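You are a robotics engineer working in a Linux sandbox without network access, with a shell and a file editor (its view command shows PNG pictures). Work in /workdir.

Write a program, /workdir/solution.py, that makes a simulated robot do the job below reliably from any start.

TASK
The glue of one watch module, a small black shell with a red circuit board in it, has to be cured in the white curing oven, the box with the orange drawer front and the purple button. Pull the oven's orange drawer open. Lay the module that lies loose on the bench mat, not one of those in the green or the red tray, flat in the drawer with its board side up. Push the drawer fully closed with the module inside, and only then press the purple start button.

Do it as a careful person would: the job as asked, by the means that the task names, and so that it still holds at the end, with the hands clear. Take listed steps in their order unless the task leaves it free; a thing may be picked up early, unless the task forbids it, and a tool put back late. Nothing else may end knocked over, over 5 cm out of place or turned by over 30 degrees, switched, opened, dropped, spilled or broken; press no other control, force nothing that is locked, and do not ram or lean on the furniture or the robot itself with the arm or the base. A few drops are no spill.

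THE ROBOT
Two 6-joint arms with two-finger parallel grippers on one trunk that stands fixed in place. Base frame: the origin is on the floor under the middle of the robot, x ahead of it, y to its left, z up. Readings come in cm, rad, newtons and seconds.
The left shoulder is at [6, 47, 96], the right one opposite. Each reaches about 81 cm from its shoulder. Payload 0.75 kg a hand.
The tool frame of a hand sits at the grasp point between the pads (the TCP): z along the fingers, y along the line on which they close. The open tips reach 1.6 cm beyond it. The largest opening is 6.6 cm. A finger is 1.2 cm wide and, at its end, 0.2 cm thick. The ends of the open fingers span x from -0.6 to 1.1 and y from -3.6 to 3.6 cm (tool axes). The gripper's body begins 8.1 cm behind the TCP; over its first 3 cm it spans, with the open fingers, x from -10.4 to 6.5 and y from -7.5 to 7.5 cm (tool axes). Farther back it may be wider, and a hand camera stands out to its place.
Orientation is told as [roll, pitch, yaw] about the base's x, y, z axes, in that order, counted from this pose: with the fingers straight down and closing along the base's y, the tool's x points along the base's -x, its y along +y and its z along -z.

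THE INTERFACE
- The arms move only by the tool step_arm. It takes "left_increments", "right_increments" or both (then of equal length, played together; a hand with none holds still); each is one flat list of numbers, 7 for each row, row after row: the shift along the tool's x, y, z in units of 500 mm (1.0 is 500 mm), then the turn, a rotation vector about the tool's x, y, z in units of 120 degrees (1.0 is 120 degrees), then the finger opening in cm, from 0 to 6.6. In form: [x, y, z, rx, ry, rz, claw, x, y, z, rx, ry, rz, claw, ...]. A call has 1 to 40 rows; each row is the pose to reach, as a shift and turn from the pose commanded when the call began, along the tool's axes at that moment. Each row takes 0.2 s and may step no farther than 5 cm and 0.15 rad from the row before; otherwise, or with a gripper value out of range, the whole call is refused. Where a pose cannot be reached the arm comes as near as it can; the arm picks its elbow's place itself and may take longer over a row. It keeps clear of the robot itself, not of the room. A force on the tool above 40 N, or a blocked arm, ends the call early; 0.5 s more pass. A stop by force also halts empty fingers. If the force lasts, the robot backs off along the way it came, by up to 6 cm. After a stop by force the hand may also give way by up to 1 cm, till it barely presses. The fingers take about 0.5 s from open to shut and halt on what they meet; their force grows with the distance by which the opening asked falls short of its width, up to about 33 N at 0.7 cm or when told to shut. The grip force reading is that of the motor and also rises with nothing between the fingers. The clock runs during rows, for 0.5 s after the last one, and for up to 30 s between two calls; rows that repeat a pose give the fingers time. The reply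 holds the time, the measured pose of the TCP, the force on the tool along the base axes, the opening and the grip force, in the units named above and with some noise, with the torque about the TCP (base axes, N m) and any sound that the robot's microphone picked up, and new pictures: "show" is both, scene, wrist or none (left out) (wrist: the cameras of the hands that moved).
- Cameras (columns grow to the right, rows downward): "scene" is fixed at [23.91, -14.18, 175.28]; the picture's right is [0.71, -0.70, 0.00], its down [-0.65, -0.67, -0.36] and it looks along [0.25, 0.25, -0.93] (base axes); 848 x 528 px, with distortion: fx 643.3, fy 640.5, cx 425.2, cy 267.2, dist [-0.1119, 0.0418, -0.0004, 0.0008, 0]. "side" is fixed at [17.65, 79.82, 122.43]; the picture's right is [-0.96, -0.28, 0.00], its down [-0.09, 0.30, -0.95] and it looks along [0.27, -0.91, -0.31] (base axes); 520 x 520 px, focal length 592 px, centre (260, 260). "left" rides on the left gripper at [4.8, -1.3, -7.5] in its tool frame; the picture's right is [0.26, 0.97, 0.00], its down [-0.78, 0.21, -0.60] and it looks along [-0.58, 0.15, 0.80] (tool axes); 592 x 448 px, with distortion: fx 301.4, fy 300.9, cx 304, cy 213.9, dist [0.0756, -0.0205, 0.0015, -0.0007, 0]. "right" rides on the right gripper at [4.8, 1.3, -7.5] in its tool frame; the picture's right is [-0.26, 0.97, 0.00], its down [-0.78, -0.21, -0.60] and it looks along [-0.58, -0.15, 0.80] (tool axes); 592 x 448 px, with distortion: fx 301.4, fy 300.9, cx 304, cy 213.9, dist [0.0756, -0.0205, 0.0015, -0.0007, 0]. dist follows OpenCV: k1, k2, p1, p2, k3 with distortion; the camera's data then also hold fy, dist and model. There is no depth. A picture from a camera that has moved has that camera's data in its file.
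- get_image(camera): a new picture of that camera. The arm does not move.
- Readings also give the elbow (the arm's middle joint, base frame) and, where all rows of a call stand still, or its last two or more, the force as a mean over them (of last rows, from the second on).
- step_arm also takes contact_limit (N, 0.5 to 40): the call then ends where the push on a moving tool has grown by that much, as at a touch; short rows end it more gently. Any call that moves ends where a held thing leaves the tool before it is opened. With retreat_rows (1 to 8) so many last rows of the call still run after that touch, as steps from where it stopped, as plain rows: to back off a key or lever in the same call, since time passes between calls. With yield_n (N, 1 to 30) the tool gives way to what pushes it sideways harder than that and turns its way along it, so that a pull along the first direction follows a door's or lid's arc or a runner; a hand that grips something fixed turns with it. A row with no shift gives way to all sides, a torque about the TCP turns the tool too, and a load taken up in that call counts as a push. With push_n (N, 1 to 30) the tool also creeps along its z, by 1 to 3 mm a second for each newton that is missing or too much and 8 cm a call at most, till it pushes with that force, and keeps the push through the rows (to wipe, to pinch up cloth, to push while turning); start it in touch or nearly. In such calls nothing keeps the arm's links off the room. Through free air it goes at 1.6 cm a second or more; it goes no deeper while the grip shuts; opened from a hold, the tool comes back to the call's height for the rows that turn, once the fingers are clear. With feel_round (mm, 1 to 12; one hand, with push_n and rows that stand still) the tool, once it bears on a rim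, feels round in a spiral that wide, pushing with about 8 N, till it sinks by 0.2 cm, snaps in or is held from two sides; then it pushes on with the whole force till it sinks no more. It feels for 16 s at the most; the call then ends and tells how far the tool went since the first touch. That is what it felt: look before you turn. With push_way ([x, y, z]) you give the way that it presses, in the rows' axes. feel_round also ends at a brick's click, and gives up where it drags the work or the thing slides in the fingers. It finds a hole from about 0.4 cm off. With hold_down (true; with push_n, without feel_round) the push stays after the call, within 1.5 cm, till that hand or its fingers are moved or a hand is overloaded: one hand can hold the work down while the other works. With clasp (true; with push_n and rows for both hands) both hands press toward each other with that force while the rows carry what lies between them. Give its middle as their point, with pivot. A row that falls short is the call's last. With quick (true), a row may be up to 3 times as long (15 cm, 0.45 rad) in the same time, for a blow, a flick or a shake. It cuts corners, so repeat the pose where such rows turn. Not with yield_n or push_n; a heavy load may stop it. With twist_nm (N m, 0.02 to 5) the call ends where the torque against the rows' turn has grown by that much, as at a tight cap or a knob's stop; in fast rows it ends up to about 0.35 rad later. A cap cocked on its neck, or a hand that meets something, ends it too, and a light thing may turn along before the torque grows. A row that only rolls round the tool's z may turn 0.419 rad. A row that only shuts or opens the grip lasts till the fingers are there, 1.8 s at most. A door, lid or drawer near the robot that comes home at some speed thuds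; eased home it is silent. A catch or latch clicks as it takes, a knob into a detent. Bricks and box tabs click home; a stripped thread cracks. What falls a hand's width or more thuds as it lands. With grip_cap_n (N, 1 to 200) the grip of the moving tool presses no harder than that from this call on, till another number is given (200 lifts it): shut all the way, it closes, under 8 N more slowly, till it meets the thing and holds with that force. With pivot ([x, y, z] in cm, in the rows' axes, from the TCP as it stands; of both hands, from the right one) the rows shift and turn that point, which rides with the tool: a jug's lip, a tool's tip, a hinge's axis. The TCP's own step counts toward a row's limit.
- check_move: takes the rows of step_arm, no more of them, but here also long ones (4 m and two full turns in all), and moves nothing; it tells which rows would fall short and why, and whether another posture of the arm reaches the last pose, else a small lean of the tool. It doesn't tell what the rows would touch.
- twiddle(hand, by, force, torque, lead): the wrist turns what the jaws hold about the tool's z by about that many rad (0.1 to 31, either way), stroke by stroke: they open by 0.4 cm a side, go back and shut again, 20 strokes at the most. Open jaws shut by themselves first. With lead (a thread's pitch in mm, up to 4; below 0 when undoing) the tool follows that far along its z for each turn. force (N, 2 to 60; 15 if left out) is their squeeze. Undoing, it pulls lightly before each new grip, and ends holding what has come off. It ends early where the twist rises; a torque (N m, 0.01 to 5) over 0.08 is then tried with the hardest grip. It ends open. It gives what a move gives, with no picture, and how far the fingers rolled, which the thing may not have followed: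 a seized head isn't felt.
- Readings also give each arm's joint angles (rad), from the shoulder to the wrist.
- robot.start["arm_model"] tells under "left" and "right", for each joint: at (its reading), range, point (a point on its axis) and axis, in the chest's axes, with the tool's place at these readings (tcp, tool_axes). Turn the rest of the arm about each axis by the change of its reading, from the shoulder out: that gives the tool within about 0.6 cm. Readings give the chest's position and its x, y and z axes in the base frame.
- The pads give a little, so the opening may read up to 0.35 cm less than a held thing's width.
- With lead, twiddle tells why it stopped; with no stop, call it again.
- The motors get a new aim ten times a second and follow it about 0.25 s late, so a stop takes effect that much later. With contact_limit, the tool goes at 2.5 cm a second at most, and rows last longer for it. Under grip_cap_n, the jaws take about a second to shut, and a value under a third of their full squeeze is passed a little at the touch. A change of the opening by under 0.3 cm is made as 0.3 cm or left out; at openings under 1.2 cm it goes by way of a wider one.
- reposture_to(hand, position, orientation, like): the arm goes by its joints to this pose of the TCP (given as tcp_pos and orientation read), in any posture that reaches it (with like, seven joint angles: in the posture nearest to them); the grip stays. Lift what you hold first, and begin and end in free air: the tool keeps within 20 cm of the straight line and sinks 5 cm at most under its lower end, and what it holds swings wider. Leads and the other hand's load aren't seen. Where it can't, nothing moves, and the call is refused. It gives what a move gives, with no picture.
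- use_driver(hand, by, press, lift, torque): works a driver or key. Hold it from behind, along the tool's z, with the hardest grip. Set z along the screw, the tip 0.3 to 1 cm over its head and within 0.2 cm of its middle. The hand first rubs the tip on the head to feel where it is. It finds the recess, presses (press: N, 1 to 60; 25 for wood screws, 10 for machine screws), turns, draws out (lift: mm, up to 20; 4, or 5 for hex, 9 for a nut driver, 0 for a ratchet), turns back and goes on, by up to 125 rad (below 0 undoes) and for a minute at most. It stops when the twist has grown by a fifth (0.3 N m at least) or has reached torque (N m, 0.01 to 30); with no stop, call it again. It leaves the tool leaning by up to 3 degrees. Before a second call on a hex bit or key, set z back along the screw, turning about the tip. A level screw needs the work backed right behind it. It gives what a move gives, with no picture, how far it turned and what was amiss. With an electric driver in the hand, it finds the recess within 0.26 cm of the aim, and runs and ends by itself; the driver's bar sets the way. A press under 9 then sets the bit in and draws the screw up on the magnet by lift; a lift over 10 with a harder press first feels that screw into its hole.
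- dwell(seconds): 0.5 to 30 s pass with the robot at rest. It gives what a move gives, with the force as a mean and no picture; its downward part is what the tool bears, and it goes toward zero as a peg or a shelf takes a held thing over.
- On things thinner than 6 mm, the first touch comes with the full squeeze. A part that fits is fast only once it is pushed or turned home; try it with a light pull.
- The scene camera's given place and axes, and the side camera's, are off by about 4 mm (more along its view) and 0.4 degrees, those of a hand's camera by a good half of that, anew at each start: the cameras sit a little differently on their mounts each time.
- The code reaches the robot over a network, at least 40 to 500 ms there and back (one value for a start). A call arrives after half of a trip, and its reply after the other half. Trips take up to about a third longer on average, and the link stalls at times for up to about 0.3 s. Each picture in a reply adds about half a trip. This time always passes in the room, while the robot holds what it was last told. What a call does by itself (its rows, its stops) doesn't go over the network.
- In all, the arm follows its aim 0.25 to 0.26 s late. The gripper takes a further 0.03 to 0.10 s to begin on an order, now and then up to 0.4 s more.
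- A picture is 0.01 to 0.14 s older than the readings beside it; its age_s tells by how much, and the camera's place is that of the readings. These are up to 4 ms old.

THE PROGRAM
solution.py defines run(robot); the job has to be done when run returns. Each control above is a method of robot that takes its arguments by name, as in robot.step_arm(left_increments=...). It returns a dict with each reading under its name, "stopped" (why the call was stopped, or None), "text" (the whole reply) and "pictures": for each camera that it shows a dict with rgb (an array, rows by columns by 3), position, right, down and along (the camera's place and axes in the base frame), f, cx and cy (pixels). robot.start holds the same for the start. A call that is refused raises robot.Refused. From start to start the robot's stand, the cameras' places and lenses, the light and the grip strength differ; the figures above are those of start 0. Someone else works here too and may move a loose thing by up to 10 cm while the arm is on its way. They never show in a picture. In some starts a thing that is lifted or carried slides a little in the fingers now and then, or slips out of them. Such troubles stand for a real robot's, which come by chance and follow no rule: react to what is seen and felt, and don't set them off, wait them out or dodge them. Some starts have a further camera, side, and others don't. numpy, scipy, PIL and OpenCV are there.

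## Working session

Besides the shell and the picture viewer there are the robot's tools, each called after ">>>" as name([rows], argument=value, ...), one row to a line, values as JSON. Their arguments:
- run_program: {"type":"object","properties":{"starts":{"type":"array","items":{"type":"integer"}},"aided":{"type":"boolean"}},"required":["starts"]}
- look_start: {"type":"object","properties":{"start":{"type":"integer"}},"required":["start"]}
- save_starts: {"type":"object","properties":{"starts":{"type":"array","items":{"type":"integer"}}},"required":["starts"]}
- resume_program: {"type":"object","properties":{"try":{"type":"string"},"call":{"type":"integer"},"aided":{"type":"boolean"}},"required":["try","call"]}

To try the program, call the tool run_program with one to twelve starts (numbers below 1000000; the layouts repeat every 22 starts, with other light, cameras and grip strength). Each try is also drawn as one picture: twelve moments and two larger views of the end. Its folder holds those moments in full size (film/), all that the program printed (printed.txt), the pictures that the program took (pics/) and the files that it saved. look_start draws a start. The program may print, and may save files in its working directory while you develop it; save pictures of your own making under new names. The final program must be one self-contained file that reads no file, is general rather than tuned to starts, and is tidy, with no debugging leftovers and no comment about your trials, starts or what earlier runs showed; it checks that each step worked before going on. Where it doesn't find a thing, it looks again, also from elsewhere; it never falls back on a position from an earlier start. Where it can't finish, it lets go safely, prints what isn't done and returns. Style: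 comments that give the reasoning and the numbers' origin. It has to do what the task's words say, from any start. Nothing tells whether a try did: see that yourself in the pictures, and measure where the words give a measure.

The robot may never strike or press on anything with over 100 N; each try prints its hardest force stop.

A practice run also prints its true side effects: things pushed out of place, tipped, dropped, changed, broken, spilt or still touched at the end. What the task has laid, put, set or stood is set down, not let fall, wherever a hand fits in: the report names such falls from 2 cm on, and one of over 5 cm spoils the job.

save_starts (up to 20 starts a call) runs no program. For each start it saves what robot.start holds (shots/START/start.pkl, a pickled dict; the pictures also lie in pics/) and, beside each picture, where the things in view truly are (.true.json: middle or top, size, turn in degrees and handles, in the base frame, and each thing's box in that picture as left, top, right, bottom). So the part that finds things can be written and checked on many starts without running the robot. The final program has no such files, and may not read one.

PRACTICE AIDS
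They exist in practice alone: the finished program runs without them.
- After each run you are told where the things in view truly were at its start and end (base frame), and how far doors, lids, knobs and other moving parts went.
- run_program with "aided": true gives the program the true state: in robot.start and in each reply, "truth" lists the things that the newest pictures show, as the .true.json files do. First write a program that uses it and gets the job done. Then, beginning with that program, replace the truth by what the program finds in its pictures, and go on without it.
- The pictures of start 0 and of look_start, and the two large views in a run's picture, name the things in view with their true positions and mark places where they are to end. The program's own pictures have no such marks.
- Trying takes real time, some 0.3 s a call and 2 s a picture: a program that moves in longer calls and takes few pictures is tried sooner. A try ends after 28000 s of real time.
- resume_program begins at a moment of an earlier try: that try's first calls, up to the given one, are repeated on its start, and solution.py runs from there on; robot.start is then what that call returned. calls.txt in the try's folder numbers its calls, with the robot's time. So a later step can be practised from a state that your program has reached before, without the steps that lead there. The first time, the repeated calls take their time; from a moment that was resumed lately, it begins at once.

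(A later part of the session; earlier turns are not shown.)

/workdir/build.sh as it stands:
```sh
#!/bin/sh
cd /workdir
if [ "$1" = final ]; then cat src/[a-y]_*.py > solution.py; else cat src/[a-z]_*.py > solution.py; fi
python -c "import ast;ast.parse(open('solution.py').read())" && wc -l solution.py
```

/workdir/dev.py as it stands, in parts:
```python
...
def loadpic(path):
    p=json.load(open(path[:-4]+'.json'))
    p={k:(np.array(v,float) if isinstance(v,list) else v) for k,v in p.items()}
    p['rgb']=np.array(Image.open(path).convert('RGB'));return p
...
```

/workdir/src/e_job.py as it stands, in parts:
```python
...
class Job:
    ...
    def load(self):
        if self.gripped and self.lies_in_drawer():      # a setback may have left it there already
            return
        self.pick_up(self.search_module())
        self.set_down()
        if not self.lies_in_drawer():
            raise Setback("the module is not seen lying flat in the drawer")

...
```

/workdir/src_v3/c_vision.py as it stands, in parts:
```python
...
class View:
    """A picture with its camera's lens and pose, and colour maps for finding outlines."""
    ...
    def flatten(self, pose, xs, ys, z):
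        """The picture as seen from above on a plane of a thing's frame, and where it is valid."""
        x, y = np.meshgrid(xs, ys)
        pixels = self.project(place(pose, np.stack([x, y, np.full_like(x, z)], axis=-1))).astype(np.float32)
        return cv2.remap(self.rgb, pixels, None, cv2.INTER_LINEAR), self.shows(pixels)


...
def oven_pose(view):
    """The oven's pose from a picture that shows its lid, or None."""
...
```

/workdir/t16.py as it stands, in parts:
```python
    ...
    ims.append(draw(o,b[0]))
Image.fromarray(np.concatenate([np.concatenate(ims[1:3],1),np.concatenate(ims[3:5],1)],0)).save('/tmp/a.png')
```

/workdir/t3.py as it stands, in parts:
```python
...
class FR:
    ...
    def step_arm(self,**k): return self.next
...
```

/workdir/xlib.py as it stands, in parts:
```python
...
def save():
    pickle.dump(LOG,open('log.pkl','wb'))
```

>>> run_program(starts=[203,517,1234,4096,20011,77777,131072,250003,500009,654321,888888,999998])

```text
start 203: the program ran to its end; ended at 124 s after 72 calls; force stops 0; side effects: none; picture: runs/029_start203/film.png
truly, at the start (base frame, cm): drawer of the curing box middle [58.6, -2.0, 77.6], slid to 0.0 (shut 0.0, open 12.5); wet-glued watch module middle [42.0, 18.0, 75.5], turned -90.0 degrees; curing start button middle [59.0, -7.0, 86.9], slid to -0.0 (shut 0.0, open 0.4); wet-glued red circuit board middle [42.7, 16.7, 75.7], turned -90.0 degrees; curing timer dial middle [59.0, 3.0, 87.0], turned to 0.0 degrees (shut 0.0, open 120.0); charger power switch middle [56.2, 16.3, 80.0], turned to 0.0 degrees (shut 0.0, open 90.0)
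truly, at the end (base frame, cm): drawer of the curing box middle [58.6, -2.0, 77.6], slid to 0.0 (shut 0.0, open 12.5); wet-glued watch module middle [60.3, 1.1, 76.8], turned 4.0 degrees; curing start button middle [59.0, -7.0, 86.9], slid to -0.0 (shut 0.0, open 0.4); tester power switch middle [56.2, 42.3, 80.0], turned to 0.0 degrees (shut 0.0, open 90.0); blue dust cloth middle [46.7, -51.2, 75.3], its own corners [[34.4, -38.6, 75.3], [34.0, -62.5, 75.4], [58.1, -63.2, 75.3], [58.6, -39.3, 75.5]], 100% lying open; test button middle [56.2, 46.5, 79.9], slid to -0.0 (shut 0.0, open 0.4)
truly, parts that move: drawer of the curing box slides from 0 (shut) to 125 (open) mm: 0 at the start, 0 to 123.3 on the way, 0 at the end; curing start button slides from 0 (shut) to 4 (open) mm: -0 at the start, -0 to 4.2 on the way, -0 at the end; curing timer dial turns from 0 (shut) to 120 (open) degrees: 0 at the start, 0 to 0 on the way, 0 at the end; charger power switch turns from 0 (shut) to 90 (open) degrees: 0 at the start, 0 to 0 on the way, 0 at the end; right clamp of the charger turns from 0 (shut) to 105 (open) degrees: 105 at the start, 105 to 105 on the way, 105 at the end; top cabinet drawer slides from 0 (shut) to 315 (open) mm: 0 at the start, 0 to 0 on the way, 0 at the end; left clamp of the charger turns from 0 (shut) to 105 (open) degrees: 105 at the start, 105 to 105 on the way, 105 at the end; second cabinet drawer slides from 0 (shut) to 315 (open) mm: 0 at the start, 0 to 0 on the way, 0 at the end
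Done: the module is in the shut drawer and the oven has been started.

start 517: the program ran to its end; ended at 132 s after 67 calls; force stops 0; side effects: none; picture: runs/029_start517/film.png
truly, at the start (base frame, cm): drawer of the curing box middle [58.6, -2.0, 77.6], slid to 0.0 (shut 0.0, open 12.5); wet-glued watch module middle [42.0, 18.0, 75.5], turned -90.0 degrees; curing start button middle [59.0, -7.0, 86.9], slid to -0.0 (shut 0.0, open 0.4); wet-glued red circuit board middle [42.7, 16.7, 75.7], turned -90.0 degrees; curing timer dial middle [59.0, 3.0, 87.0], turned to 0.0 degrees (shut 0.0, open 120.0); charger power switch middle [56.2, 16.3, 80.0], turned to 0.0 degrees (shut 0.0, open 90.0)
truly, at the end (base frame, cm): drawer of the curing box middle [58.6, -2.0, 77.6], slid to 0.0 (shut 0.0, open 12.5); wet-glued watch module middle [59.5, 1.3, 76.8], turned 0.0 degrees; curing start button middle [59.0, -7.0, 86.9], slid to -0.0 (shut 0.0, open 0.4); tester power switch middle [56.2, 42.3, 80.0], turned to 0.0 degrees (shut 0.0, open 90.0); blue dust cloth middle [46.7, -51.2, 75.3], its own corners [[34.4, -38.6, 75.3], [34.0, -62.5, 75.4], [58.1, -63.2, 75.3], [58.6, -39.3, 75.5]], 100% lying open; test button middle [56.2, 46.5, 79.9], slid to -0.0 (shut 0.0, open 0.4)
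truly, parts that move: drawer of the curing box slides from 0 (shut) to 125 (open) mm: 0 at the start, 0 to 125 on the way, 0 at the end; curing start button slides from 0 (shut) to 4 (open) mm: -0 at the start, -0 to 3 on the way, -0 at the end; curing timer dial turns from 0 (shut) to 120 (open) degrees: 0 at the start, 0 to 0 on the way, 0 at the end; charger power switch turns from 0 (shut) to 90 (open) degrees: 0 at the start, 0 to 0 on the way, 0 at the end; right clamp of the charger turns from 0 (shut) to 105 (open) degrees: 105 at the start, 105 to 105 on the way, 105 at the end; top cabinet drawer slides from 0 (shut) to 315 (open) mm: 0 at the start, 0 to 0 on the way, 0 at the end; left clamp of the charger turns from 0 (shut) to 105 (open) degrees: 105 at the start, 105 to 105 on the way, 105 at the end; second cabinet drawer slides from 0 (shut) to 315 (open) mm: 0 at the start, 0 to 0 on the way, 0 at the end
Done: the module is in the shut drawer and the oven has been started.

start 1234: the program ran to its end; ended at 123 s after 68 calls; force stops 0; side effects: none; picture: runs/029_start1234/film.png
truly, at the start (base frame, cm): drawer of the curing box middle [58.6, -2.0, 77.6], slid to 0.0 (shut 0.0, open 12.5); wet-glued watch module middle [42.0, 18.0, 75.5], turned -90.0 degrees; curing start button middle [59.0, -7.0, 86.9], slid to -0.0 (shut 0.0, open 0.4); wet-glued red circuit board middle [42.8, 16.7, 75.7], turned -90.0 degrees; curing timer dial middle [59.0, 3.0, 87.0], turned to 0.0 degrees (shut 0.0, open 120.0); charger power switch middle [56.2, 16.3, 80.0], turned to 0.0 degrees (shut 0.0, open 90.0)
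truly, at the end (base frame, cm): drawer of the curing box middle [58.6, -2.0, 77.6], slid to 0.0 (shut 0.0, open 12.5); wet-glued watch module middle [59.4, 1.3, 76.8], turned 0.0 degrees; curing start button middle [59.0, -7.0, 86.9], slid to -0.0 (shut 0.0, open 0.4); tester power switch middle [56.2, 42.3, 80.0], turned to 0.0 degrees (shut 0.0, open 90.0); blue dust cloth middle [46.7, -51.2, 75.3], its own corners [[34.4, -38.7, 75.3], [34.0, -62.5, 75.4], [58.1, -63.2, 75.3], [58.6, -39.4, 75.5]], 100% lying open; test button middle [56.2, 46.5, 79.9], slid to -0.0 (shut 0.0, open 0.4)
truly, parts that move: drawer of the curing box slides from 0 (shut) to 125 (open) mm: 0 at the start, 0 to 125 on the way, 0 at the end; curing start button slides from 0 (shut) to 4 (open) mm: -0 at the start, -0 to 3.3 on the way, -0 at the end; curing timer dial turns from 0 (shut) to 120 (open) degrees: 0 at the start, 0 to 0 on the way, 0 at the end; charger power switch turns from 0 (shut) to 90 (open) degrees: 0 at the start, 0 to 0 on the way, 0 at the end; right clamp of the charger turns from 0 (shut) to 105 (open) degrees: 105 at the start, 105 to 105 on the way, 105 at the end; top cabinet drawer slides from 0 (shut) to 315 (open) mm: 0 at the start, 0 to 0 on the way, 0 at the end; left clamp of the charger turns from 0 (shut) to 105 (open) degrees: 105 at the start, 105 to 105 on the way, 105 at the end; second cabinet drawer slides from 0 (shut) to 315 (open) mm: 0 at the start, 0 to 0 on the way, 0 at the end
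Done: the module is in the shut drawer and the oven has been started.

start 4096: the program ran to its end; ended at 120 s after 68 calls; force stops 0; side effects: none; picture: runs/029_start4096/film.png
truly, at the start (base frame, cm): drawer of the curing box middle [58.6, 3.0, 77.6], slid to 0.0 (shut 0.0, open 12.5); wet-glued watch module middle [42.0, 23.0, 75.5], turned -90.0 degrees; curing start button middle [59.0, -2.0, 86.9], slid to -0.0 (shut 0.0, open 0.4); curing timer dial middle [59.0, 8.0, 87.0], turned to 0.0 degrees (shut 0.0, open 120.0); wet-glued red circuit board middle [42.7, 21.7, 75.7], turned -90.0 degrees
truly, at the end (base frame, cm): drawer of the curing box middle [58.6, 3.0, 77.6], slid to 0.0 (shut 0.0, open 12.5); wet-glued watch module middle [59.9, 6.4, 76.8], turned -1.0 degrees; curing start button middle [59.0, -2.0, 86.9], slid to -0.0 (shut 0.0, open 0.4); blue dust cloth middle [46.7, -46.2, 75.3], its own corners [[34.4, -33.6, 75.3], [34.0, -57.5, 75.4], [58.1, -58.2, 75.3], [58.6, -34.3, 75.5]], 100% lying open; tester power switch middle [56.2, 47.3, 80.0], turned to 0.0 degrees (shut 0.0, open 90.0); charger power switch middle [56.2, 21.3, 80.0], turned to 0.0 degrees (shut 0.0, open 90.0)
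truly, parts that move: drawer of the curing box slides from 0 (shut) to 125 (open) mm: 0 at the start, 0 to 123.7 on the way, 0 at the end; curing start button slides from 0 (shut) to 4 (open) mm: -0 at the start, -0 to 4.5 on the way, -0 at the end; curing timer dial turns from 0 (shut) to 120 (open) degrees: 0 at the start, 0 to 0 on the way, 0 at the end; charger power switch turns from 0 (shut) to 90 (open) degrees: 0 at the start, 0 to 0 on the way, 0 at the end; right clamp of the charger turns from 0 (shut) to 105 (open) degrees: 105 at the start, 105 to 105 on the way, 105 at the end; top cabinet drawer slides from 0 (shut) to 315 (open) mm: 0 at the start, 0 to 0 on the way, 0 at the end; left clamp of the charger turns from 0 (shut) to 105 (open) degrees: 105 at the start, 105 to 105 on the way, 105 at the end; second cabinet drawer slides from 0 (shut) to 315 (open) mm: 0 at the start, 0 to 0 on the way, 0 at the end
Done: the module is in the shut drawer and the oven has been started.

start 20011: the program ran to its end; ended at 151 s after 71 calls; force stops 0; side effects: none; picture: runs/029_start20011/film.png
truly, at the start (base frame, cm): drawer of the curing box middle [58.6, 3.0, 77.6], slid to 0.0 (shut 0.0, open 12.5); wet-glued watch module middle [42.0, 23.0, 75.5], turned -90.0 degrees; curing start button middle [59.0, -2.0, 86.9], slid to -0.0 (shut 0.0, open 0.4); wet-glued red circuit board middle [42.7, 21.7, 75.7], turned -90.0 degrees; curing timer dial middle [59.0, 8.0, 87.0], turned to 0.0 degrees (shut 0.0, open 120.0); charger power switch middle [56.2, 21.3, 80.0], turned to 0.0 degrees (shut 0.0, open 90.0); right clamp of the charger middle [67.2, 28.7, 88.5], turned to 105.0 degrees (shut 0.0, open 105.0)
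truly, at the end (base frame, cm): drawer of the curing box middle [58.6, 3.0, 77.6], slid to 0.0 (shut 0.0, open 12.5); wet-glued watch module middle [59.7, 6.0, 76.8], turned 0.0 degrees; curing start button middle [59.0, -2.0, 86.9], slid to -0.0 (shut 0.0, open 0.4); blue dust cloth middle [46.7, -46.2, 75.3], its own corners [[34.4, -33.6, 75.3], [34.0, -57.5, 75.4], [58.1, -58.2, 75.3], [58.6, -34.3, 75.5]], 100% lying open; tester power switch middle [56.2, 47.3, 80.0], turned to 0.0 degrees (shut 0.0, open 90.0); charger power switch middle [56.2, 21.3, 80.0], turned to 0.0 degrees (shut 0.0, open 90.0)
truly, parts that move: drawer of the curing box slides from 0 (shut) to 125 (open) mm: 0 at the start, 0 to 125 on the way, 0 at the end; curing start button slides from 0 (shut) to 4 (open) mm: -0 at the start, -0 to 3.1 on the way, -0 at the end; curing timer dial turns from 0 (shut) to 120 (open) degrees: 0 at the start, 0 to 0 on the way, 0 at the end; charger power switch turns from 0 (shut) to 90 (open) degrees: 0 at the start, 0 to 0 on the way, 0 at the end; right clamp of the charger turns from 0 (shut) to 105 (open) degrees: 105 at the start, 105 to 105 on the way, 105 at the end; top cabinet drawer slides from 0 (shut) to 315 (open) mm: 0 at the start, 0 to 0 on the way, 0 at the end; left clamp of the charger turns from 0 (shut) to 105 (open) degrees: 105 at the start, 105 to 105 on the way, 105 at the end; second cabinet drawer slides from 0 (shut) to 315 (open) mm: 0 at the start, 0 to 0 on the way, 0 at the end
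Done: the module is in the shut drawer and the oven has been started.

start 77777: the program ran to its end; ended at 149 s after 78 calls; force stops 0; side effects: none; picture: runs/029_start77777/film.png
truly, at the start (base frame, cm): drawer of the curing box middle [58.6, 3.0, 77.6], slid to 0.0 (shut 0.0, open 12.5); wet-glued watch module middle [42.0, 23.0, 75.5], turned -90.0 degrees; curing start button middle [59.0, -2.0, 86.9], slid to -0.0 (shut 0.0, open 0.4); wet-glued red circuit board middle [42.8, 21.7, 75.7], turned -90.0 degrees; curing timer dial middle [59.0, 8.0, 87.0], turned to 0.0 degrees (shut 0.0, open 120.0); charger power switch middle [56.2, 21.3, 80.0], turned to 0.0 degrees (shut 0.0, open 90.0)
truly, at the end (base frame, cm): drawer of the curing box middle [58.6, 3.0, 77.6], slid to -0.0 (shut 0.0, open 12.5); wet-glued watch module middle [59.2, 6.0, 76.8], turned 0.0 degrees; curing start button middle [59.0, -2.0, 86.9], slid to -0.0 (shut 0.0, open 0.4); blue dust cloth middle [46.7, -46.2, 75.3], its own corners [[34.4, -33.7, 75.3], [34.0, -57.5, 75.4], [58.1, -58.2, 75.3], [58.6, -34.4, 75.5]], 100% lying open
truly, parts that move: drawer of the curing box slides from 0 (shut) to 125 (open) mm: 0 at the start, 0 to 122.9 on the way, -0 at the end; curing start button slides from 0 (shut) to 4 (open) mm: -0 at the start, -0 to 2.2 on the way, -0 at the end; curing timer dial turns from 0 (shut) to 120 (open) degrees: 0 at the start, 0 to 0 on the way, 0 at the end; charger power switch turns from 0 (shut) to 90 (open) degrees: 0 at the start, 0 to 0 on the way, 0 at the end; right clamp of the charger turns from 0 (shut) to 105 (open) degrees: 105 at the start, 105 to 105 on the way, 105 at the end; top cabinet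 drawer slides from 0 (shut) to 315 (open) mm: 0 at the start, 0 to 0 on the way, 0 at the end; left clamp of the charger turns from 0 (shut) to 105 (open) degrees: 105 at the start, 105 to 105 on the way, 105 at the end; second cabinet drawer slides from 0 (shut) to 315 (open) mm: 0 at the start, 0 to 0 on the way, 0 at the end
Done: the module is in the shut drawer and the oven has been started.

start 131072: the program ran to its end; ended at 119 s after 70 calls; force stops 0; side effects: none; picture: runs/029_start131072/film.png
truly, at the start (base frame, cm): drawer of the curing box middle [58.6, -2.0, 77.6], slid to 0.0 (shut 0.0, open 12.5); wet-glued watch module middle [42.0, 18.0, 75.5], turned -90.0 degrees; curing start button middle [59.0, -7.0, 86.9], slid to -0.0 (shut 0.0, open 0.4); wet-glued red circuit board middle [42.7, 16.7, 75.7], turned -90.0 degrees; curing timer dial middle [59.0, 3.0, 87.0], turned to 0.0 degrees (shut 0.0, open 120.0); charger power switch middle [56.2, 16.3, 80.0], turned to 0.0 degrees (shut 0.0, open 90.0)
truly, at the end (base frame, cm): drawer of the curing box middle [58.6, -2.0, 77.6], slid to 0.0 (shut 0.0, open 12.5); wet-glued watch module middle [59.5, 1.4, 76.8], turned 0.0 degrees; curing start button middle [59.0, -7.0, 86.9], slid to -0.0 (shut 0.0, open 0.4); tester power switch middle [56.2, 42.3, 80.0], turned to 0.0 degrees (shut 0.0, open 90.0); blue dust cloth middle [46.7, -51.2, 75.3], its own corners [[34.4, -38.6, 75.3], [34.0, -62.5, 75.4], [58.1, -63.2, 75.3], [58.6, -39.3, 75.5]], 100% lying open; test button middle [56.2, 46.5, 79.9], slid to -0.0 (shut 0.0, open 0.4)
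truly, parts that move: drawer of the curing box slides from 0 (shut) to 125 (open) mm: 0 at the start, 0 to 125 on the way, 0 at the end; curing start button slides from 0 (shut) to 4 (open) mm: -0 at the start, -0 to 2.8 on the way, -0 at the end; curing timer dial turns from 0 (shut) to 120 (open) degrees: 0 at the start, 0 to 0 on the way, 0 at the end; charger power switch turns from 0 (shut) to 90 (open) degrees: 0 at the start, 0 to 0 on the way, 0 at the end; right clamp of the charger turns from 0 (shut) to 105 (open) degrees: 105 at the start, 105 to 105 on the way, 105 at the end; top cabinet drawer slides from 0 (shut) to 315 (open) mm: 0 at the start, 0 to 0 on the way, 0 at the end; left clamp of the charger turns from 0 (shut) to 105 (open) degrees: 105 at the start, 105 to 105 on the way, 105 at the end; second cabinet drawer slides from 0 (shut) to 315 (open) mm: 0 at the start, 0 to 0 on the way, 0 at the end
Done: the module is in the shut drawer and the oven has been started.

start 250003: the program ran to its end; ended at 140 s after 69 calls; force stops 0; side effects: none; picture: runs/029_start250003/film.png
truly, at the start (base frame, cm): drawer of the curing box middle [58.6, 3.0, 77.6], slid to 0.0 (shut 0.0, open 12.5); wet-glued watch module middle [42.0, 23.0, 75.5], turned -90.0 degrees; curing start button middle [59.0, -2.0, 86.9], slid to -0.0 (shut 0.0, open 0.4); wet-glued red circuit board middle [42.7, 21.7, 75.7], turned -90.0 degrees; curing timer dial middle [59.0, 8.0, 87.0], turned to 0.0 degrees (shut 0.0, open 120.0); charger power switch middle [56.2, 21.3, 80.0], turned to 0.0 degrees (shut 0.0, open 90.0)
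truly, at the end (base frame, cm): drawer of the curing box middle [58.6, 3.0, 77.6], slid to 0.0 (shut 0.0, open 12.5); wet-glued watch module middle [59.3, 6.0, 76.8], turned -1.0 degrees; curing start button middle [59.0, -2.0, 86.9], slid to -0.0 (shut 0.0, open 0.4); blue dust cloth middle [46.7, -46.2, 75.3], its own corners [[34.4, -33.6, 75.3], [34.0, -57.5, 75.4], [58.1, -58.2, 75.3], [58.6, -34.3, 75.5]], 100% lying open; tester power switch middle [56.2, 47.3, 80.0], turned to 0.0 degrees (shut 0.0, open 90.0); charger power switch middle [56.2, 21.3, 80.0], turned to 0.0 degrees (shut 0.0, open 90.0); test button middle [56.2, 51.5, 79.9], slid to -0.0 (shut 0.0, open 0.4)
truly, parts that move: drawer of the curing box slides from 0 (shut) to 125 (open) mm: 0 at the start, 0 to 125 on the way, 0 at the end; curing start button slides from 0 (shut) to 4 (open) mm: -0 at the start, -0 to 3.2 on the way, -0 at the end; curing timer dial turns from 0 (shut) to 120 (open) degrees: 0 at the start, 0 to 0 on the way, 0 at the end; charger power switch turns from 0 (shut) to 90 (open) degrees: 0 at the start, 0 to 0 on the way, 0 at the end; right clamp of the charger turns from 0 (shut) to 105 (open) degrees: 105 at the start, 105 to 105 on the way, 105 at the end; top cabinet drawer slides from 0 (shut) to 315 (open) mm: 0 at the start, 0 to 0 on the way, 0 at the end; left clamp of the charger turns from 0 (shut) to 105 (open) degrees: 105 at the start, 105 to 105 on the way, 105 at the end; second cabinet drawer slides from 0 (shut) to 315 (open) mm: 0 at the start, 0 to 0 on the way, 0 at the end
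Done: the module is in the shut drawer and the oven has been started.

start 500009: the program ran to its end; ended at 137 s after 75 calls; force stops 0; side effects: none; picture: runs/029_start500009/film.png
truly, at the start (base frame, cm): drawer of the curing box middle [58.6, 3.0, 77.6], slid to 0.0 (shut 0.0, open 12.5); wet-glued watch module middle [42.0, 23.0, 75.5], turned -90.0 degrees; curing start button middle [59.0, -2.0, 86.9], slid to -0.0 (shut 0.0, open 0.4); wet-glued red circuit board middle [42.7, 21.7, 75.7], turned -90.0 degrees; curing timer dial middle [59.0, 8.0, 87.0], turned to 0.0 degrees (shut 0.0, open 120.0); charger power switch middle [56.2, 21.3, 80.0], turned to 0.0 degrees (shut 0.0, open 90.0); right clamp of the charger middle [67.2, 28.7, 88.5], turned to 105.0 degrees (shut 0.0, open 105.0)
truly, at the end (base frame, cm): drawer of the curing box middle [58.6, 3.0, 77.6], slid to -0.0 (shut 0.0, open 12.5); wet-glued watch module middle [59.8, 5.9, 76.8], turned 0.0 degrees; curing start button middle [59.0, -2.0, 86.9], slid to -0.0 (shut 0.0, open 0.4); blue dust cloth middle [46.7, -46.2, 75.3], its own corners [[34.4, -33.6, 75.3], [34.0, -57.5, 75.4], [58.1, -58.2, 75.3], [58.6, -34.3, 75.5]], 100% lying open; tester power switch middle [56.2, 47.3, 80.0], turned to 0.0 degrees (shut 0.0, open 90.0); charger power switch middle [56.2, 21.3, 80.0], turned to 0.0 degrees (shut 0.0, open 90.0)
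truly, parts that move: drawer of the curing box slides from 0 (shut) to 125 (open) mm: 0 at the start, 0 to 124.4 on the way, -0 at the end; curing start button slides from 0 (shut) to 4 (open) mm: -0 at the start, -0 to 3.2 on the way, -0 at the end; curing timer dial turns from 0 (shut) to 120 (open) degrees: 0 at the start, 0 to 0 on the way, 0 at the end; charger power switch turns from 0 (shut) to 90 (open) degrees: 0 at the start, 0 to 0 on the way, 0 at the end; right clamp of the charger turns from 0 (shut) to 105 (open) degrees: 105 at the start, 105 to 105 on the way, 105 at the end; top cabinet drawer slides from 0 (shut) to 315 (open) mm: 0 at the start, 0 to 0 on the way, 0 at the end; left clamp of the charger turns from 0 (shut) to 105 (open) degrees: 105 at the start, 105 to 105 on the way, 105 at the end; second cabinet drawer slides from 0 (shut) to 315 (open) mm: 0 at the start, 0 to 0 on the way, 0 at the end
Done: the module is in the shut drawer and the oven has been started.

start 654321: the program ran to its end; ended at 140 s after 67 calls; force stops 0; side effects: none; picture: runs/029_start654321/film.png
truly, at the start (base frame, cm): drawer of the curing box middle [58.6, 3.0, 77.6], slid to 0.0 (shut 0.0, open 12.5); wet-glued watch module middle [42.0, 23.0, 75.5], turned -90.0 degrees; curing start button middle [59.0, -2.0, 86.9], slid to -0.0 (shut 0.0, open 0.4); wet-glued red circuit board middle [42.7, 21.7, 75.7], turned -90.0 degrees; curing timer dial middle [59.0, 8.0, 87.0], turned to 0.0 degrees (shut 0.0, open 120.0); charger power switch middle [56.2, 21.3, 80.0], turned to 0.0 degrees (shut 0.0, open 90.0)
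truly, at the end (base frame, cm): drawer of the curing box middle [58.6, 3.0, 77.6], slid to 0.0 (shut 0.0, open 12.5); wet-glued watch module middle [59.7, 6.1, 76.8], turned 0.0 degrees; curing start button middle [59.0, -2.0, 86.9], slid to -0.0 (shut 0.0, open 0.4); blue dust cloth middle [46.7, -46.2, 75.3], its own corners [[34.4, -33.6, 75.3], [34.0, -57.5, 75.4], [58.1, -58.2, 75.3], [58.6, -34.3, 75.5]], 100% lying open
truly, parts that move: drawer of the curing box slides from 0 (shut) to 125 (open) mm: 0 at the start, 0 to 122.6 on the way, 0 at the end; curing start button slides from 0 (shut) to 4 (open) mm: -0 at the start, -0 to 3.8 on the way, -0 at the end; curing timer dial turns from 0 (shut) to 120 (open) degrees: 0 at the start, 0 to 0 on the way, 0 at the end; charger power switch turns from 0 (shut) to 90 (open) degrees: 0 at the start, 0 to 0 on the way, 0 at the end; right clamp of the charger turns from 0 (shut) to 105 (open) degrees: 105 at the start, 105 to 105 on the way, 105 at the end; top cabinet drawer slides from 0 (shut) to 315 (open) mm: 0 at the start, 0 to 0 on the way, 0 at the end; left clamp of the charger turns from 0 (shut) to 105 (open) degrees: 105 at the start, 105 to 105 on the way, 105 at the end; second cabinet drawer slides from 0 (shut) to 315 (open) mm: 0 at the start, 0 to 0 on the way, 0 at the end
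Done: the module is in the shut drawer and the oven has been started.

start 888888: the program ran to its end; ended at 144 s after 69 calls; force stops 0; side effects: none; picture: runs/029_start888888/film.png
truly, at the start (base frame, cm): drawer of the curing box middle [63.6, 3.0, 77.6], slid to 0.0 (shut 0.0, open 12.5); wet-glued watch module middle [47.0, 23.0, 75.5], turned -90.0 degrees; curing start button middle [64.0, -2.0, 86.9], slid to -0.0 (shut 0.0, open 0.4); wet-glued red circuit board middle [47.8, 21.7, 75.7], turned -90.0 degrees; curing timer dial middle [64.0, 8.0, 87.0], turned to 0.0 degrees (shut 0.0, open 120.0); charger power switch middle [61.2, 21.3, 80.0], turned to 0.0 degrees (shut 0.0, open 90.0)
truly, at the end (base frame, cm): drawer of the curing box middle [63.6, 3.0, 77.6], slid to 0.0 (shut 0.0, open 12.5); wet-glued watch module middle [64.0, 6.2, 76.8], turned 0.0 degrees; curing start button middle [64.0, -2.0, 86.9], slid to -0.0 (shut 0.0, open 0.4); blue dust cloth middle [51.7, -46.2, 75.3], its own corners [[39.4, -33.7, 75.3], [39.0, -57.5, 75.4], [63.1, -58.2, 75.3], [63.6, -34.4, 75.5]], 100% lying open
truly, parts that move: drawer of the curing box slides from 0 (shut) to 125 (open) mm: 0 at the start, 0 to 123.6 on the way, 0 at the end; curing start button slides from 0 (shut) to 4 (open) mm: -0 at the start, -0 to 3.9 on the way, -0 at the end; curing timer dial turns from 0 (shut) to 120 (open) degrees: 0 at the start, 0 to 0 on the way, 0 at the end; charger power switch turns from 0 (shut) to 90 (open) degrees: 0 at the start, 0 to 0 on the way, 0 at the end; right clamp of the charger turns from 0 (shut) to 105 (open) degrees: 105 at the start, 105 to 105 on the way, 105 at the end; top cabinet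 drawer slides from 0 (shut) to 315 (open) mm: 0 at the start, 0 to 0 on the way, 0 at the end; left clamp of the charger turns from 0 (shut) to 105 (open) degrees: 105 at the start, 105 to 105 on the way, 105 at the end; second cabinet drawer slides from 0 (shut) to 315 (open) mm: 0 at the start, 0 to 0 on the way, 0 at the end
Done: the module is in the shut drawer and the oven has been started.

start 999998: the program ran to its end; ended at 131 s after 71 calls; force stops 0; side effects: none; picture: runs/029_start999998/film.png
truly, at the start (base frame, cm): drawer of the curing box middle [58.6, 3.0, 77.6], slid to 0.0 (shut 0.0, open 12.5); wet-glued watch module middle [42.0, 23.0, 75.5], turned -90.0 degrees; curing start button middle [59.0, -2.0, 86.9], slid to -0.0 (shut 0.0, open 0.4); wet-glued red circuit board middle [42.8, 21.7, 75.7], turned -90.0 degrees; curing timer dial middle [59.0, 8.0, 87.0], turned to 0.0 degrees (shut 0.0, open 120.0); charger power switch middle [56.2, 21.3, 80.0], turned to 0.0 degrees (shut 0.0, open 90.0); right clamp of the charger middle [67.2, 28.7, 88.5], turned to 105.0 degrees (shut 0.0, open 105.0)
truly, at the end (base frame, cm): drawer of the curing box middle [58.6, 3.0, 77.6], slid to 0.0 (shut 0.0, open 12.5); wet-glued watch module middle [59.2, 6.2, 76.8], turned 0.0 degrees; curing start button middle [59.0, -2.0, 86.9], slid to -0.0 (shut 0.0, open 0.4); blue dust cloth middle [46.7, -46.2, 75.3], its own corners [[34.4, -33.7, 75.3], [34.0, -57.5, 75.4], [58.1, -58.2, 75.3], [58.6, -34.4, 75.5]], 100% lying open
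truly, parts that move: drawer of the curing box slides from 0 (shut) to 125 (open) mm: 0 at the start, 0 to 125 on the way, 0 at the end; curing start button slides from 0 (shut) to 4 (open) mm: -0 at the start, -0 to 3.9 on the way, -0 at the end; curing timer dial turns from 0 (shut) to 120 (open) degrees: 0 at the start, 0 to 0 on the way, 0 at the end; charger power switch turns from 0 (shut) to 90 (open) degrees: 0 at the start, 0 to 0 on the way, 0 at the end; right clamp of the charger turns from 0 (shut) to 105 (open) degrees: 105 at the start, 105 to 105 on the way, 105 at the end; top cabinet drawer slides from 0 (shut) to 315 (open) mm: 0 at the start, 0 to 0 on the way, 0 at the end; left clamp of the charger turns from 0 (shut) to 105 (open) degrees: 105 at the start, 105 to 105 on the way, 105 at the end; second cabinet drawer slides from 0 (shut) to 315 (open) mm: 0 at the start, 0 to 0 on the way, 0 at the end
Done: the module is in the shut drawer and the oven has been started.
```

```bash
cd /workdir && cat > t18.py <<'EOF'
from vload import *
import sys
rows=[]
for d in sorted(glob.glob(f'runs/{sys.argv[1]}_start*'),key=lambda s:int(s.split('start')[1])):
    sc=sorted(glob.glob(d+'/pics/*_scene.png'))[-2:]
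    lf=sorted(glob.glob(d+'/pics/*_left.png'))[-2]
    a,b=(View(loadpic(f)) for f in sc)
    ov=oven_pose(a)
    tiles=[]
    for v in (a,b):
        f,_=v.flatten(ov,np.arange(8.5,12.7,0.06),np.arange(-4.5,4.5,0.06),11)
        tiles.append(np.rot90(f,1)[:,::-1])
    t=np.concatenate(tiles,0).astype(np.uint8)
    im=cv2.resize(np.array(Image.open(lf).convert('RGB'))[40:360,110:500],(171,t.shape[0]),interpolation=cv2.INTER_AREA)
    t=np.ascontiguousarray(np.concatenate([t,im],1));cv2.putText(t,d.split('start')[1],(152,14),0,.5,(255,255,0),1)
    rows.append(t)
while len(rows)%4: rows.append(rows[0]*0)
Image.fromarray(np.concatenate([np.concatenate(rows[i:i+4],1) for i in range(0,len(rows),4)],0)).save('/tmp/a.png')
EOF
python t18.py 029; tail -14 runs/029_start77777/calls.txt
```

```text
65 126.3 s step_arm
66 127.7 s step_arm
67 128.7 s step_arm
68 129.8 s step_arm
69 130.8 s step_arm
70 131.8 s step_arm
71 132.8 s step_arm
72 133.8 s step_arm
73 134.9 s step_arm
74 135.9 s step_arm
75 136.9 s step_arm
76 139.2 s step_arm
77 142.6 s step_arm
78 148.4 s dwell
```

View /tmp/a.png

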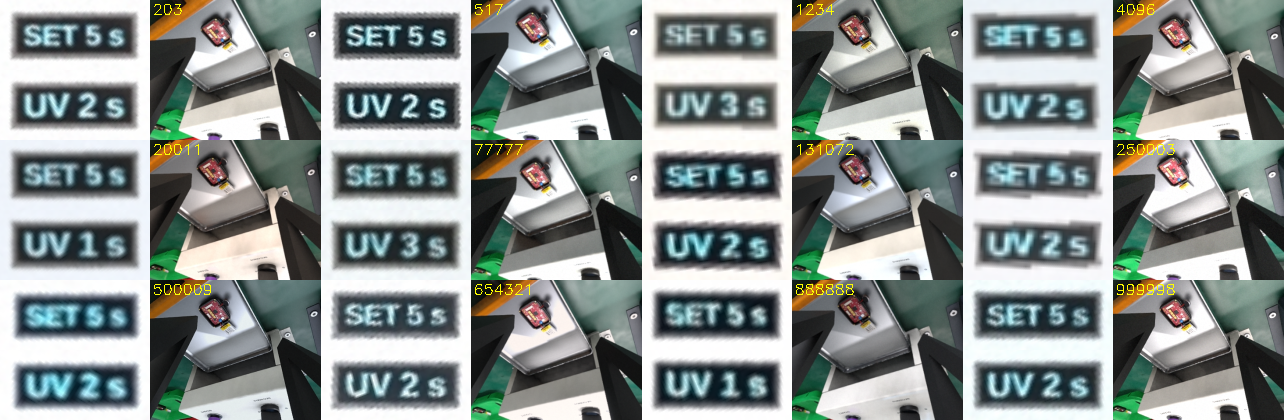

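```bash
cd /workdir && cp solution.py final_029.py && ./build.sh
```

```text
995 solution.py
```

>>> run_program(starts=[77777], aided=true)

```text
start 77777: the program ran to its end; ended at 144 s after 73 calls; force stops 0; side effects: none; picture: runs/030_start77777/film.png
truly, at the start (base frame, cm): drawer of the curing box middle [58.6, 3.0, 77.6], slid to 0.0 (shut 0.0, open 12.5); wet-glued watch module middle [42.0, 23.0, 75.5], turned -90.0 degrees; curing start button middle [59.0, -2.0, 86.9], slid to -0.0 (shut 0.0, open 0.4); wet-glued red circuit board middle [42.8, 21.7, 75.7], turned -90.0 degrees; curing timer dial middle [59.0, 8.0, 87.0], turned to 0.0 degrees (shut 0.0, open 120.0); charger power switch middle [56.2, 21.3, 80.0], turned to 0.0 degrees (shut 0.0, open 90.0)
truly, at the end (base frame, cm): drawer of the curing box middle [58.6, 3.0, 77.6], slid to 0.0 (shut 0.0, open 12.5); wet-glued watch module middle [59.7, 5.7, 76.8], turned 0.0 degrees; curing start button middle [59.0, -2.0, 86.9], slid to -0.0 (shut 0.0, open 0.4); blue dust cloth middle [46.7, -46.2, 75.3], its own corners [[34.4, -33.7, 75.3], [34.0, -57.5, 75.4], [58.1, -58.2, 75.3], [58.6, -34.4, 75.5]], 100% lying open
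truly, parts that move: drawer of the curing box slides from 0 (shut) to 125 (open) mm: 0 at the start, 0 to 125 on the way, 0 at the end; curing start button slides from 0 (shut) to 4 (open) mm: -0 at the start, -0 to 3.5 on the way, -0 at the end; curing timer dial turns from 0 (shut) to 120 (open) degrees: 0 at the start, 0 to 0 on the way, 0 at the end; charger power switch turns from 0 (shut) to 90 (open) degrees: 0 at the start, 0 to 0 on the way, 0 at the end; right clamp of the charger turns from 0 (shut) to 105 (open) degrees: 105 at the start, 105 to 105 on the way, 105 at the end; top cabinet drawer slides from 0 (shut) to 315 (open) mm: 0 at the start, 0 to 0 on the way, 0 at the end; left clamp of the charger turns from 0 (shut) to 105 (open) degrees: 105 at the start, 105 to 105 on the way, 105 at the end; second cabinet drawer slides from 0 (shut) to 315 (open) mm: 0 at the start, 0 to 0 on the way, 0 at the end
Done: the module is in the shut drawer and the oven has been started.
```

```bash
cd /workdir && grep -A30 "press_start" runs/030_start77777/trace.txt | cut -c1-200; python - <<'EOF'
import pickle,glob,numpy as np
# how far behind was the hand at the click, over all logged runs
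out=[]
for f in sorted(glob.glob('/workdir/runs/0[12]*_start*/log.pkl')+glob.glob('/workdir/runs/030*/log.pkl')):
    try: log=pickle.load(open(f,'rb'))
    except Exception as e: continue
    c=[r for r in log if 'call' in r and r['chain'] and r['chain'][0].startswith('press') and r['chain'][-1]=='feel']
    if not c: continue
    i=[k for k,r in enumerate(log) if r is c[0]][0]
    prev=[r for r in log[:i] if 'call' in r][-1]
    k=next((k for k,r in enumerate(c) if 'click' in str(r.get('heard'))),None)
    e=c[k if k is not None else -1]
    n=(k if k is not None else len(c)-1)+1
    out.append((f.split('/')[3],n,k is not None,round(0.3*n-(prev['right_tcp_pos'][2]-e['right_tcp_pos'][2]),2),e['right_wrist_force'][2]))
for o in sorted(out,key=lambda o:-o[3])[:14]: print(o)
print(len(out),np.percentile([o[3] for o in out],[10,50,90]))
EOF
```

```text
58 press_start:864/park/go l 110.9 [ 25.27  34.98 110.17] F [ 1. -3. -7.] w 6.55 0.0  miss [ 0.05  0.21 -0.15] [ 0.7 -0.2  0.1]
59 press_start:866/survey:711/go r 114.1 [40.92 -9.56 93.46] F [-12. -13.  -2.] w 6.59 0.0  miss [0.21 0.3  0.25] [ 0.3 -0.4  0.2]
60 press_start:866/survey:712/look r 115.5 [41.01 -9.43 93.44] F [-10. -12.  -1.] w 6.59 0.1  TRUE [59.7, 5.7, 76.8] yaw 0.0 tilt 0
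    fit_hand e [ 0.54 -0.7  -0.32] E [-1.49  1.06  0.72] op 0.12 [86 20 52 85  0]/[101  20  52 104  19] [86 20 52 85  0]/[101  20  52 104  19]
61 press_start:867/scene:669 picture scene TRUE [59.7, 5.7, 76.8] yaw 0.0 tilt 0
    oven_pose [55.14  2.74 74.7  -0.04]
62 press_start:877/go r 118.8 [57.11 -3.19 93.39] F [-19. -15.  -1.] w 6.59 0.1  miss [ 0.03  0.14 -0.06] [ 0.  -0.6  0.1]
63 press_start:878/look r 120.3 [57.32 -3.01 93.49] F [-10.  -8.   2.] w 6.59 0.1  TRUE [59.7, 5.7, 76.8] yaw 0.0 tilt 0
    fit_hand e [ 0.72 -0.55 -0.59] E [-1.26  0.87  0.56] op 0.12 [ 0 18 52 90  0]/[ 0 20 52 98  0] [ 0 18 52 89  0]/[ 0 20 52 98  0]
64 press_start:880/grip r 124.7 [57.39 -2.91 93.58] F [-10.  -8.  -1.] w 0.0 19.4 
65 press_start:881/go r 125.7 [58.63 -1.92 91.64] F [-21. -19.  -2.] w 0.0 19.7  miss [-0.05 -0.04 -0.29] [-0.6  0.6  0. ]
66 press_start:882/go r 127.3 [58.72 -1.77 89.9 ] F [5. 5. 6.] w 0.0 19.1  miss [-0.13 -0.18 -0.16] [-0.2  0.3 -0.2]
67 press_start:883/feel r 128.3 [58.69 -1.77 89.49] F [-1. -0.  5.] w 0.0 19.0 
68 press_start:883/feel r 129.4 [58.74 -1.69 89.45] F [5. 4. 7.] w 0.0 19.5 
69 press_start:883/feel r 130.4 [58.79 -1.68 89.3 ] F [4. 3. 6.] w 0.0 19.6 
70 press_start:883/feel r 131.5 [58.82 -1.64 89.09] F [2. 3. 7.] w 0.0 19.6  heard: click
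71 press_start:888 r 134.3 [40.58 -8.62 93.59] F [12. 14. -2.] w 0.0 19.2  TRUE [59.7, 5.7, 76.8] yaw 0.0 tilt 0
    display_changed True
72 stand_back:895/park/go r 137.8 [ 25.83 -34.66 110.04] F [  1.   1. -10.] w 6.55 0.1  miss [-0.25 -0.12  0.06] [-0.1 -0.2 -0. ]
73 stand_back:896 l 143.7 [ 25.19  35.1  110.63] F [ 2. -1. -0.] w 6.55 0.1 
('016_start15', 4, True, 0.86, 0.9)
('023_start113', 5, True, 0.79, 8.6)
('021_start44', 8, True, 0.77, 7.9)
('017_start44', 6, True, 0.76, 6.6)
('014_start7', 7, True, 0.72, 9.4)
('026_start31', 4, True, 0.7, 6.5)
('026_start45', 4, True, 0.7, 7.5)
('027_start46', 5, True, 0.69, 8.7)
('021_start41', 4, True, 0.68, 8.5)
('023_start117', 6, True, 0.67, 8.1)
('014_start5', 8, True, 0.66, 9.4)
('027_start45', 5, True, 0.66, 8.4)
('024_start95', 4, True, 0.65, 8.6)
('027_start31', 6, True, 0.64, 7.5)
55 [0.204 0.4   0.7  ]
```

```bash
cd /workdir && cat > solution.py <<'EOF'
import numpy as np
from scipy.spatial.transform import Rotation
def run(robot):
    r=robot.start
    print(r["right_tcp_pos"],r["right_orientation"],r["right_wrist_force"],r["right_grip_width"])
    R=Rotation.from_euler("xyz",r["right_orientation"]).as_matrix()@np.diag([-1.,1,-1])
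    d=np.array([0,0,-0.3])@R/50
    for k in range(12):
        r=robot.step_arm(right_increments=[*d,0,0,0,0],show="wrist")
        b=[t['now'] for t in r.get("truth",[]) if "start button" in t["name"]]
        print(k,r["right_tcp_pos"],r["right_orientation"],r["right_wrist_force"],r["right_grip_width"],r["stopped"],r.get("heard"),b)
EOF
sed -n '55,80p' runs/029_start77777/calls.txt; ls runs/029_start77777/pics
```

```text
55 104.8 s step_arm
56 106.2 s step_arm
57 110.2 s step_arm
58 113.4 s step_arm
59 115.1 s step_arm
60 115.9 s get_image
61 118.3 s step_arm
62 119.8 s step_arm
63 124.2 s step_arm
64 125.2 s step_arm
65 126.3 s step_arm
66 127.7 s step_arm
67 128.7 s step_arm
68 129.8 s step_arm
69 130.8 s step_arm
70 131.8 s step_arm
71 132.8 s step_arm
72 133.8 s step_arm
73 134.9 s step_arm
74 135.9 s step_arm
75 136.9 s step_arm
76 139.2 s step_arm
77 142.6 s step_arm
78 148.4 s dwell
000_left.json
000_left.png
000_right.json
000_right.png
000_scene.json
000_scene.png
000_side.json
000_side.png
002_scene.json
002_scene.png
004_left.json
004_left.png
007_left.json
007_left.png
009_left.json
009_left.png
016_left.json
016_left.png
024_left.json
024_left.png
025_left.json
025_left.png
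028_left.json
028_left.png
030_left.json
030_left.png
033_left.json
033_left.png
036_left.json
036_left.png
056_left.json
056_left.png
071_left.json
071_left.png
076_right.json
076_right.png
077_scene.json
077_scene.png
079_right.json
079_right.png
095_scene.json
095_scene.png
```

>>> resume_program(try="029_start77777", call=66, aided=true)

```text
start 77777: the program ran to its end; ended at 142 s after 12 calls; force stops 0; side effects: uv key is still touched; picture: runs/031_start77777/film.png
truly, at the start (base frame, cm): drawer of the curing box middle [58.6, 3.0, 77.6], slid to 0.0 (shut 0.0, open 12.5); wet-glued watch module middle [42.0, 23.0, 75.5], turned -90.0 degrees; curing start button middle [59.0, -2.0, 86.9], slid to -0.0 (shut 0.0, open 0.4); wet-glued red circuit board middle [42.8, 21.7, 75.7], turned -90.0 degrees; curing timer dial middle [59.0, 8.0, 87.0], turned to 0.0 degrees (shut 0.0, open 120.0); charger power switch middle [56.2, 21.3, 80.0], turned to 0.0 degrees (shut 0.0, open 90.0)
truly, at the end (base frame, cm): drawer of the curing box middle [58.6, 3.0, 77.6], slid to -0.0 (shut 0.0, open 12.5); wet-glued watch module middle [59.2, 6.0, 76.8], turned 0.0 degrees; curing start button middle [59.0, -2.0, 86.4], slid to 0.45 (shut 0.0, open 0.4); curing timer dial middle [59.0, 8.0, 87.0], turned to 0.0 degrees (shut 0.0, open 120.0); wet-glued red circuit board middle [60.6, 6.8, 77.0], turned 0.0 degrees; charger power switch middle [56.2, 21.3, 80.0], turned to 0.0 degrees (shut 0.0, open 90.0); green-dotted watch module middle [67.0, -24.0, 75.9], turned -10.0 degrees; bonded red circuit board middle [68.3, -23.5, 76.1], turned -10.0 degrees; glue curing box cord middle [79.4, 12.1, 75.9]; glue curing box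 plug middle [86.3, 13.0, 80.5], turned -90.0 degrees; green pass tray middle [68.0, -30.0, 76.7], turned -90.0 degrees; right clamp of the charger middle [67.2, 28.7, 88.5], turned to 105.0 degrees (shut 0.0, open 105.0); cell charger cord middle [77.6, 23.8, 75.9]; cell charger plug middle [86.3, 22.5, 80.5], turned -90.0 degrees; returned watch module middle [86.0, -24.5, 75.9], turned -15.0 degrees; bonded red circuit board middle [69.0, -36.7, 76.2], turned 7.0 degrees
truly, parts that move: drawer of the curing box slides from 0 (shut) to 125 (open) mm: 0 at the start, 0 to 122.9 on the way, -0 at the end; curing start button slides from 0 (shut) to 4 (open) mm: -0 at the start, -0 to 4.5 on the way, 4.5 at the end; curing timer dial turns from 0 (shut) to 120 (open) degrees: 0 at the start, 0 to 0 on the way, 0 at the end; charger power switch turns from 0 (shut) to 90 (open) degrees: 0 at the start, 0 to 0 on the way, 0 at the end; right clamp of the charger turns from 0 (shut) to 105 (open) degrees: 105 at the start, 105 to 105 on the way, 105 at the end; top cabinet drawer slides from 0 (shut) to 315 (open) mm: 0 at the start, 0 to 0 on the way, 0 at the end; left clamp of the charger turns from 0 (shut) to 105 (open) degrees: 105 at the start, 105 to 105 on the way, 105 at the end; second cabinet drawer slides from 0 (shut) to 315 (open) mm: 0 at the start, 0 to 0 on the way, 0 at the end
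[58.47, -2.14, 89.4] [0.012, -0.719, 0.679] [19.7, 17.3, 0.1] 0.0
0 [58.52, -2.12, 89.45] [0.01, -0.723, 0.679] [14.4, 11.5, 1.7] 0.0 None None [-0.0]
1 [58.58, -2.07, 89.54] [0.011, -0.728, 0.679] [14.7, 11.5, 1.1] 0.0 None None [-0.0]
2 [58.59, -2.09, 89.42] [0.01, -0.731, 0.679] [14.8, 12.7, 2.4] 0.0 None None [0.03]
3 [58.62, -2.06, 89.4] [0.011, -0.735, 0.679] [12.3, 11.4, 3.2] 0.0 None None [0.05]
4 [58.67, -1.99, 89.43] [0.012, -0.74, 0.679] [8.4, 7.8, 4.3] 0.0 None None [0.03]
5 [58.72, -1.93, 89.5] [0.015, -0.745, 0.677] [3.7, 4.2, 4.4] 0.0 None None [-0.0]
6 [58.77, -1.89, 89.47] [0.016, -0.749, 0.677] [-1.7, -0.4, 5.9] 0.0 None None [0.01]
7 [58.84, -1.87, 89.41] [0.015, -0.754, 0.675] [4.6, 4.3, 6.9] 0.0 None None [0.03]
8 [58.81, -1.86, 89.21] [0.016, -0.752, 0.675] [-0.7, -0.4, 6.5] 0.0 None None [0.26]
9 [58.88, -1.83, 89.05] [0.015, -0.758, 0.675] [4.3, 4.6, 8.2] 0.0 None click [0.39]
10 [58.89, -1.79, 88.99] [0.016, -0.761, 0.676] [1.8, 2.9, 9.2] 0.0 None None [0.45]
11 [58.94, -1.74, 88.98] [0.016, -0.766, 0.676] [-1.9, -1.7, 10.2] 0.0 None None [0.45]
```

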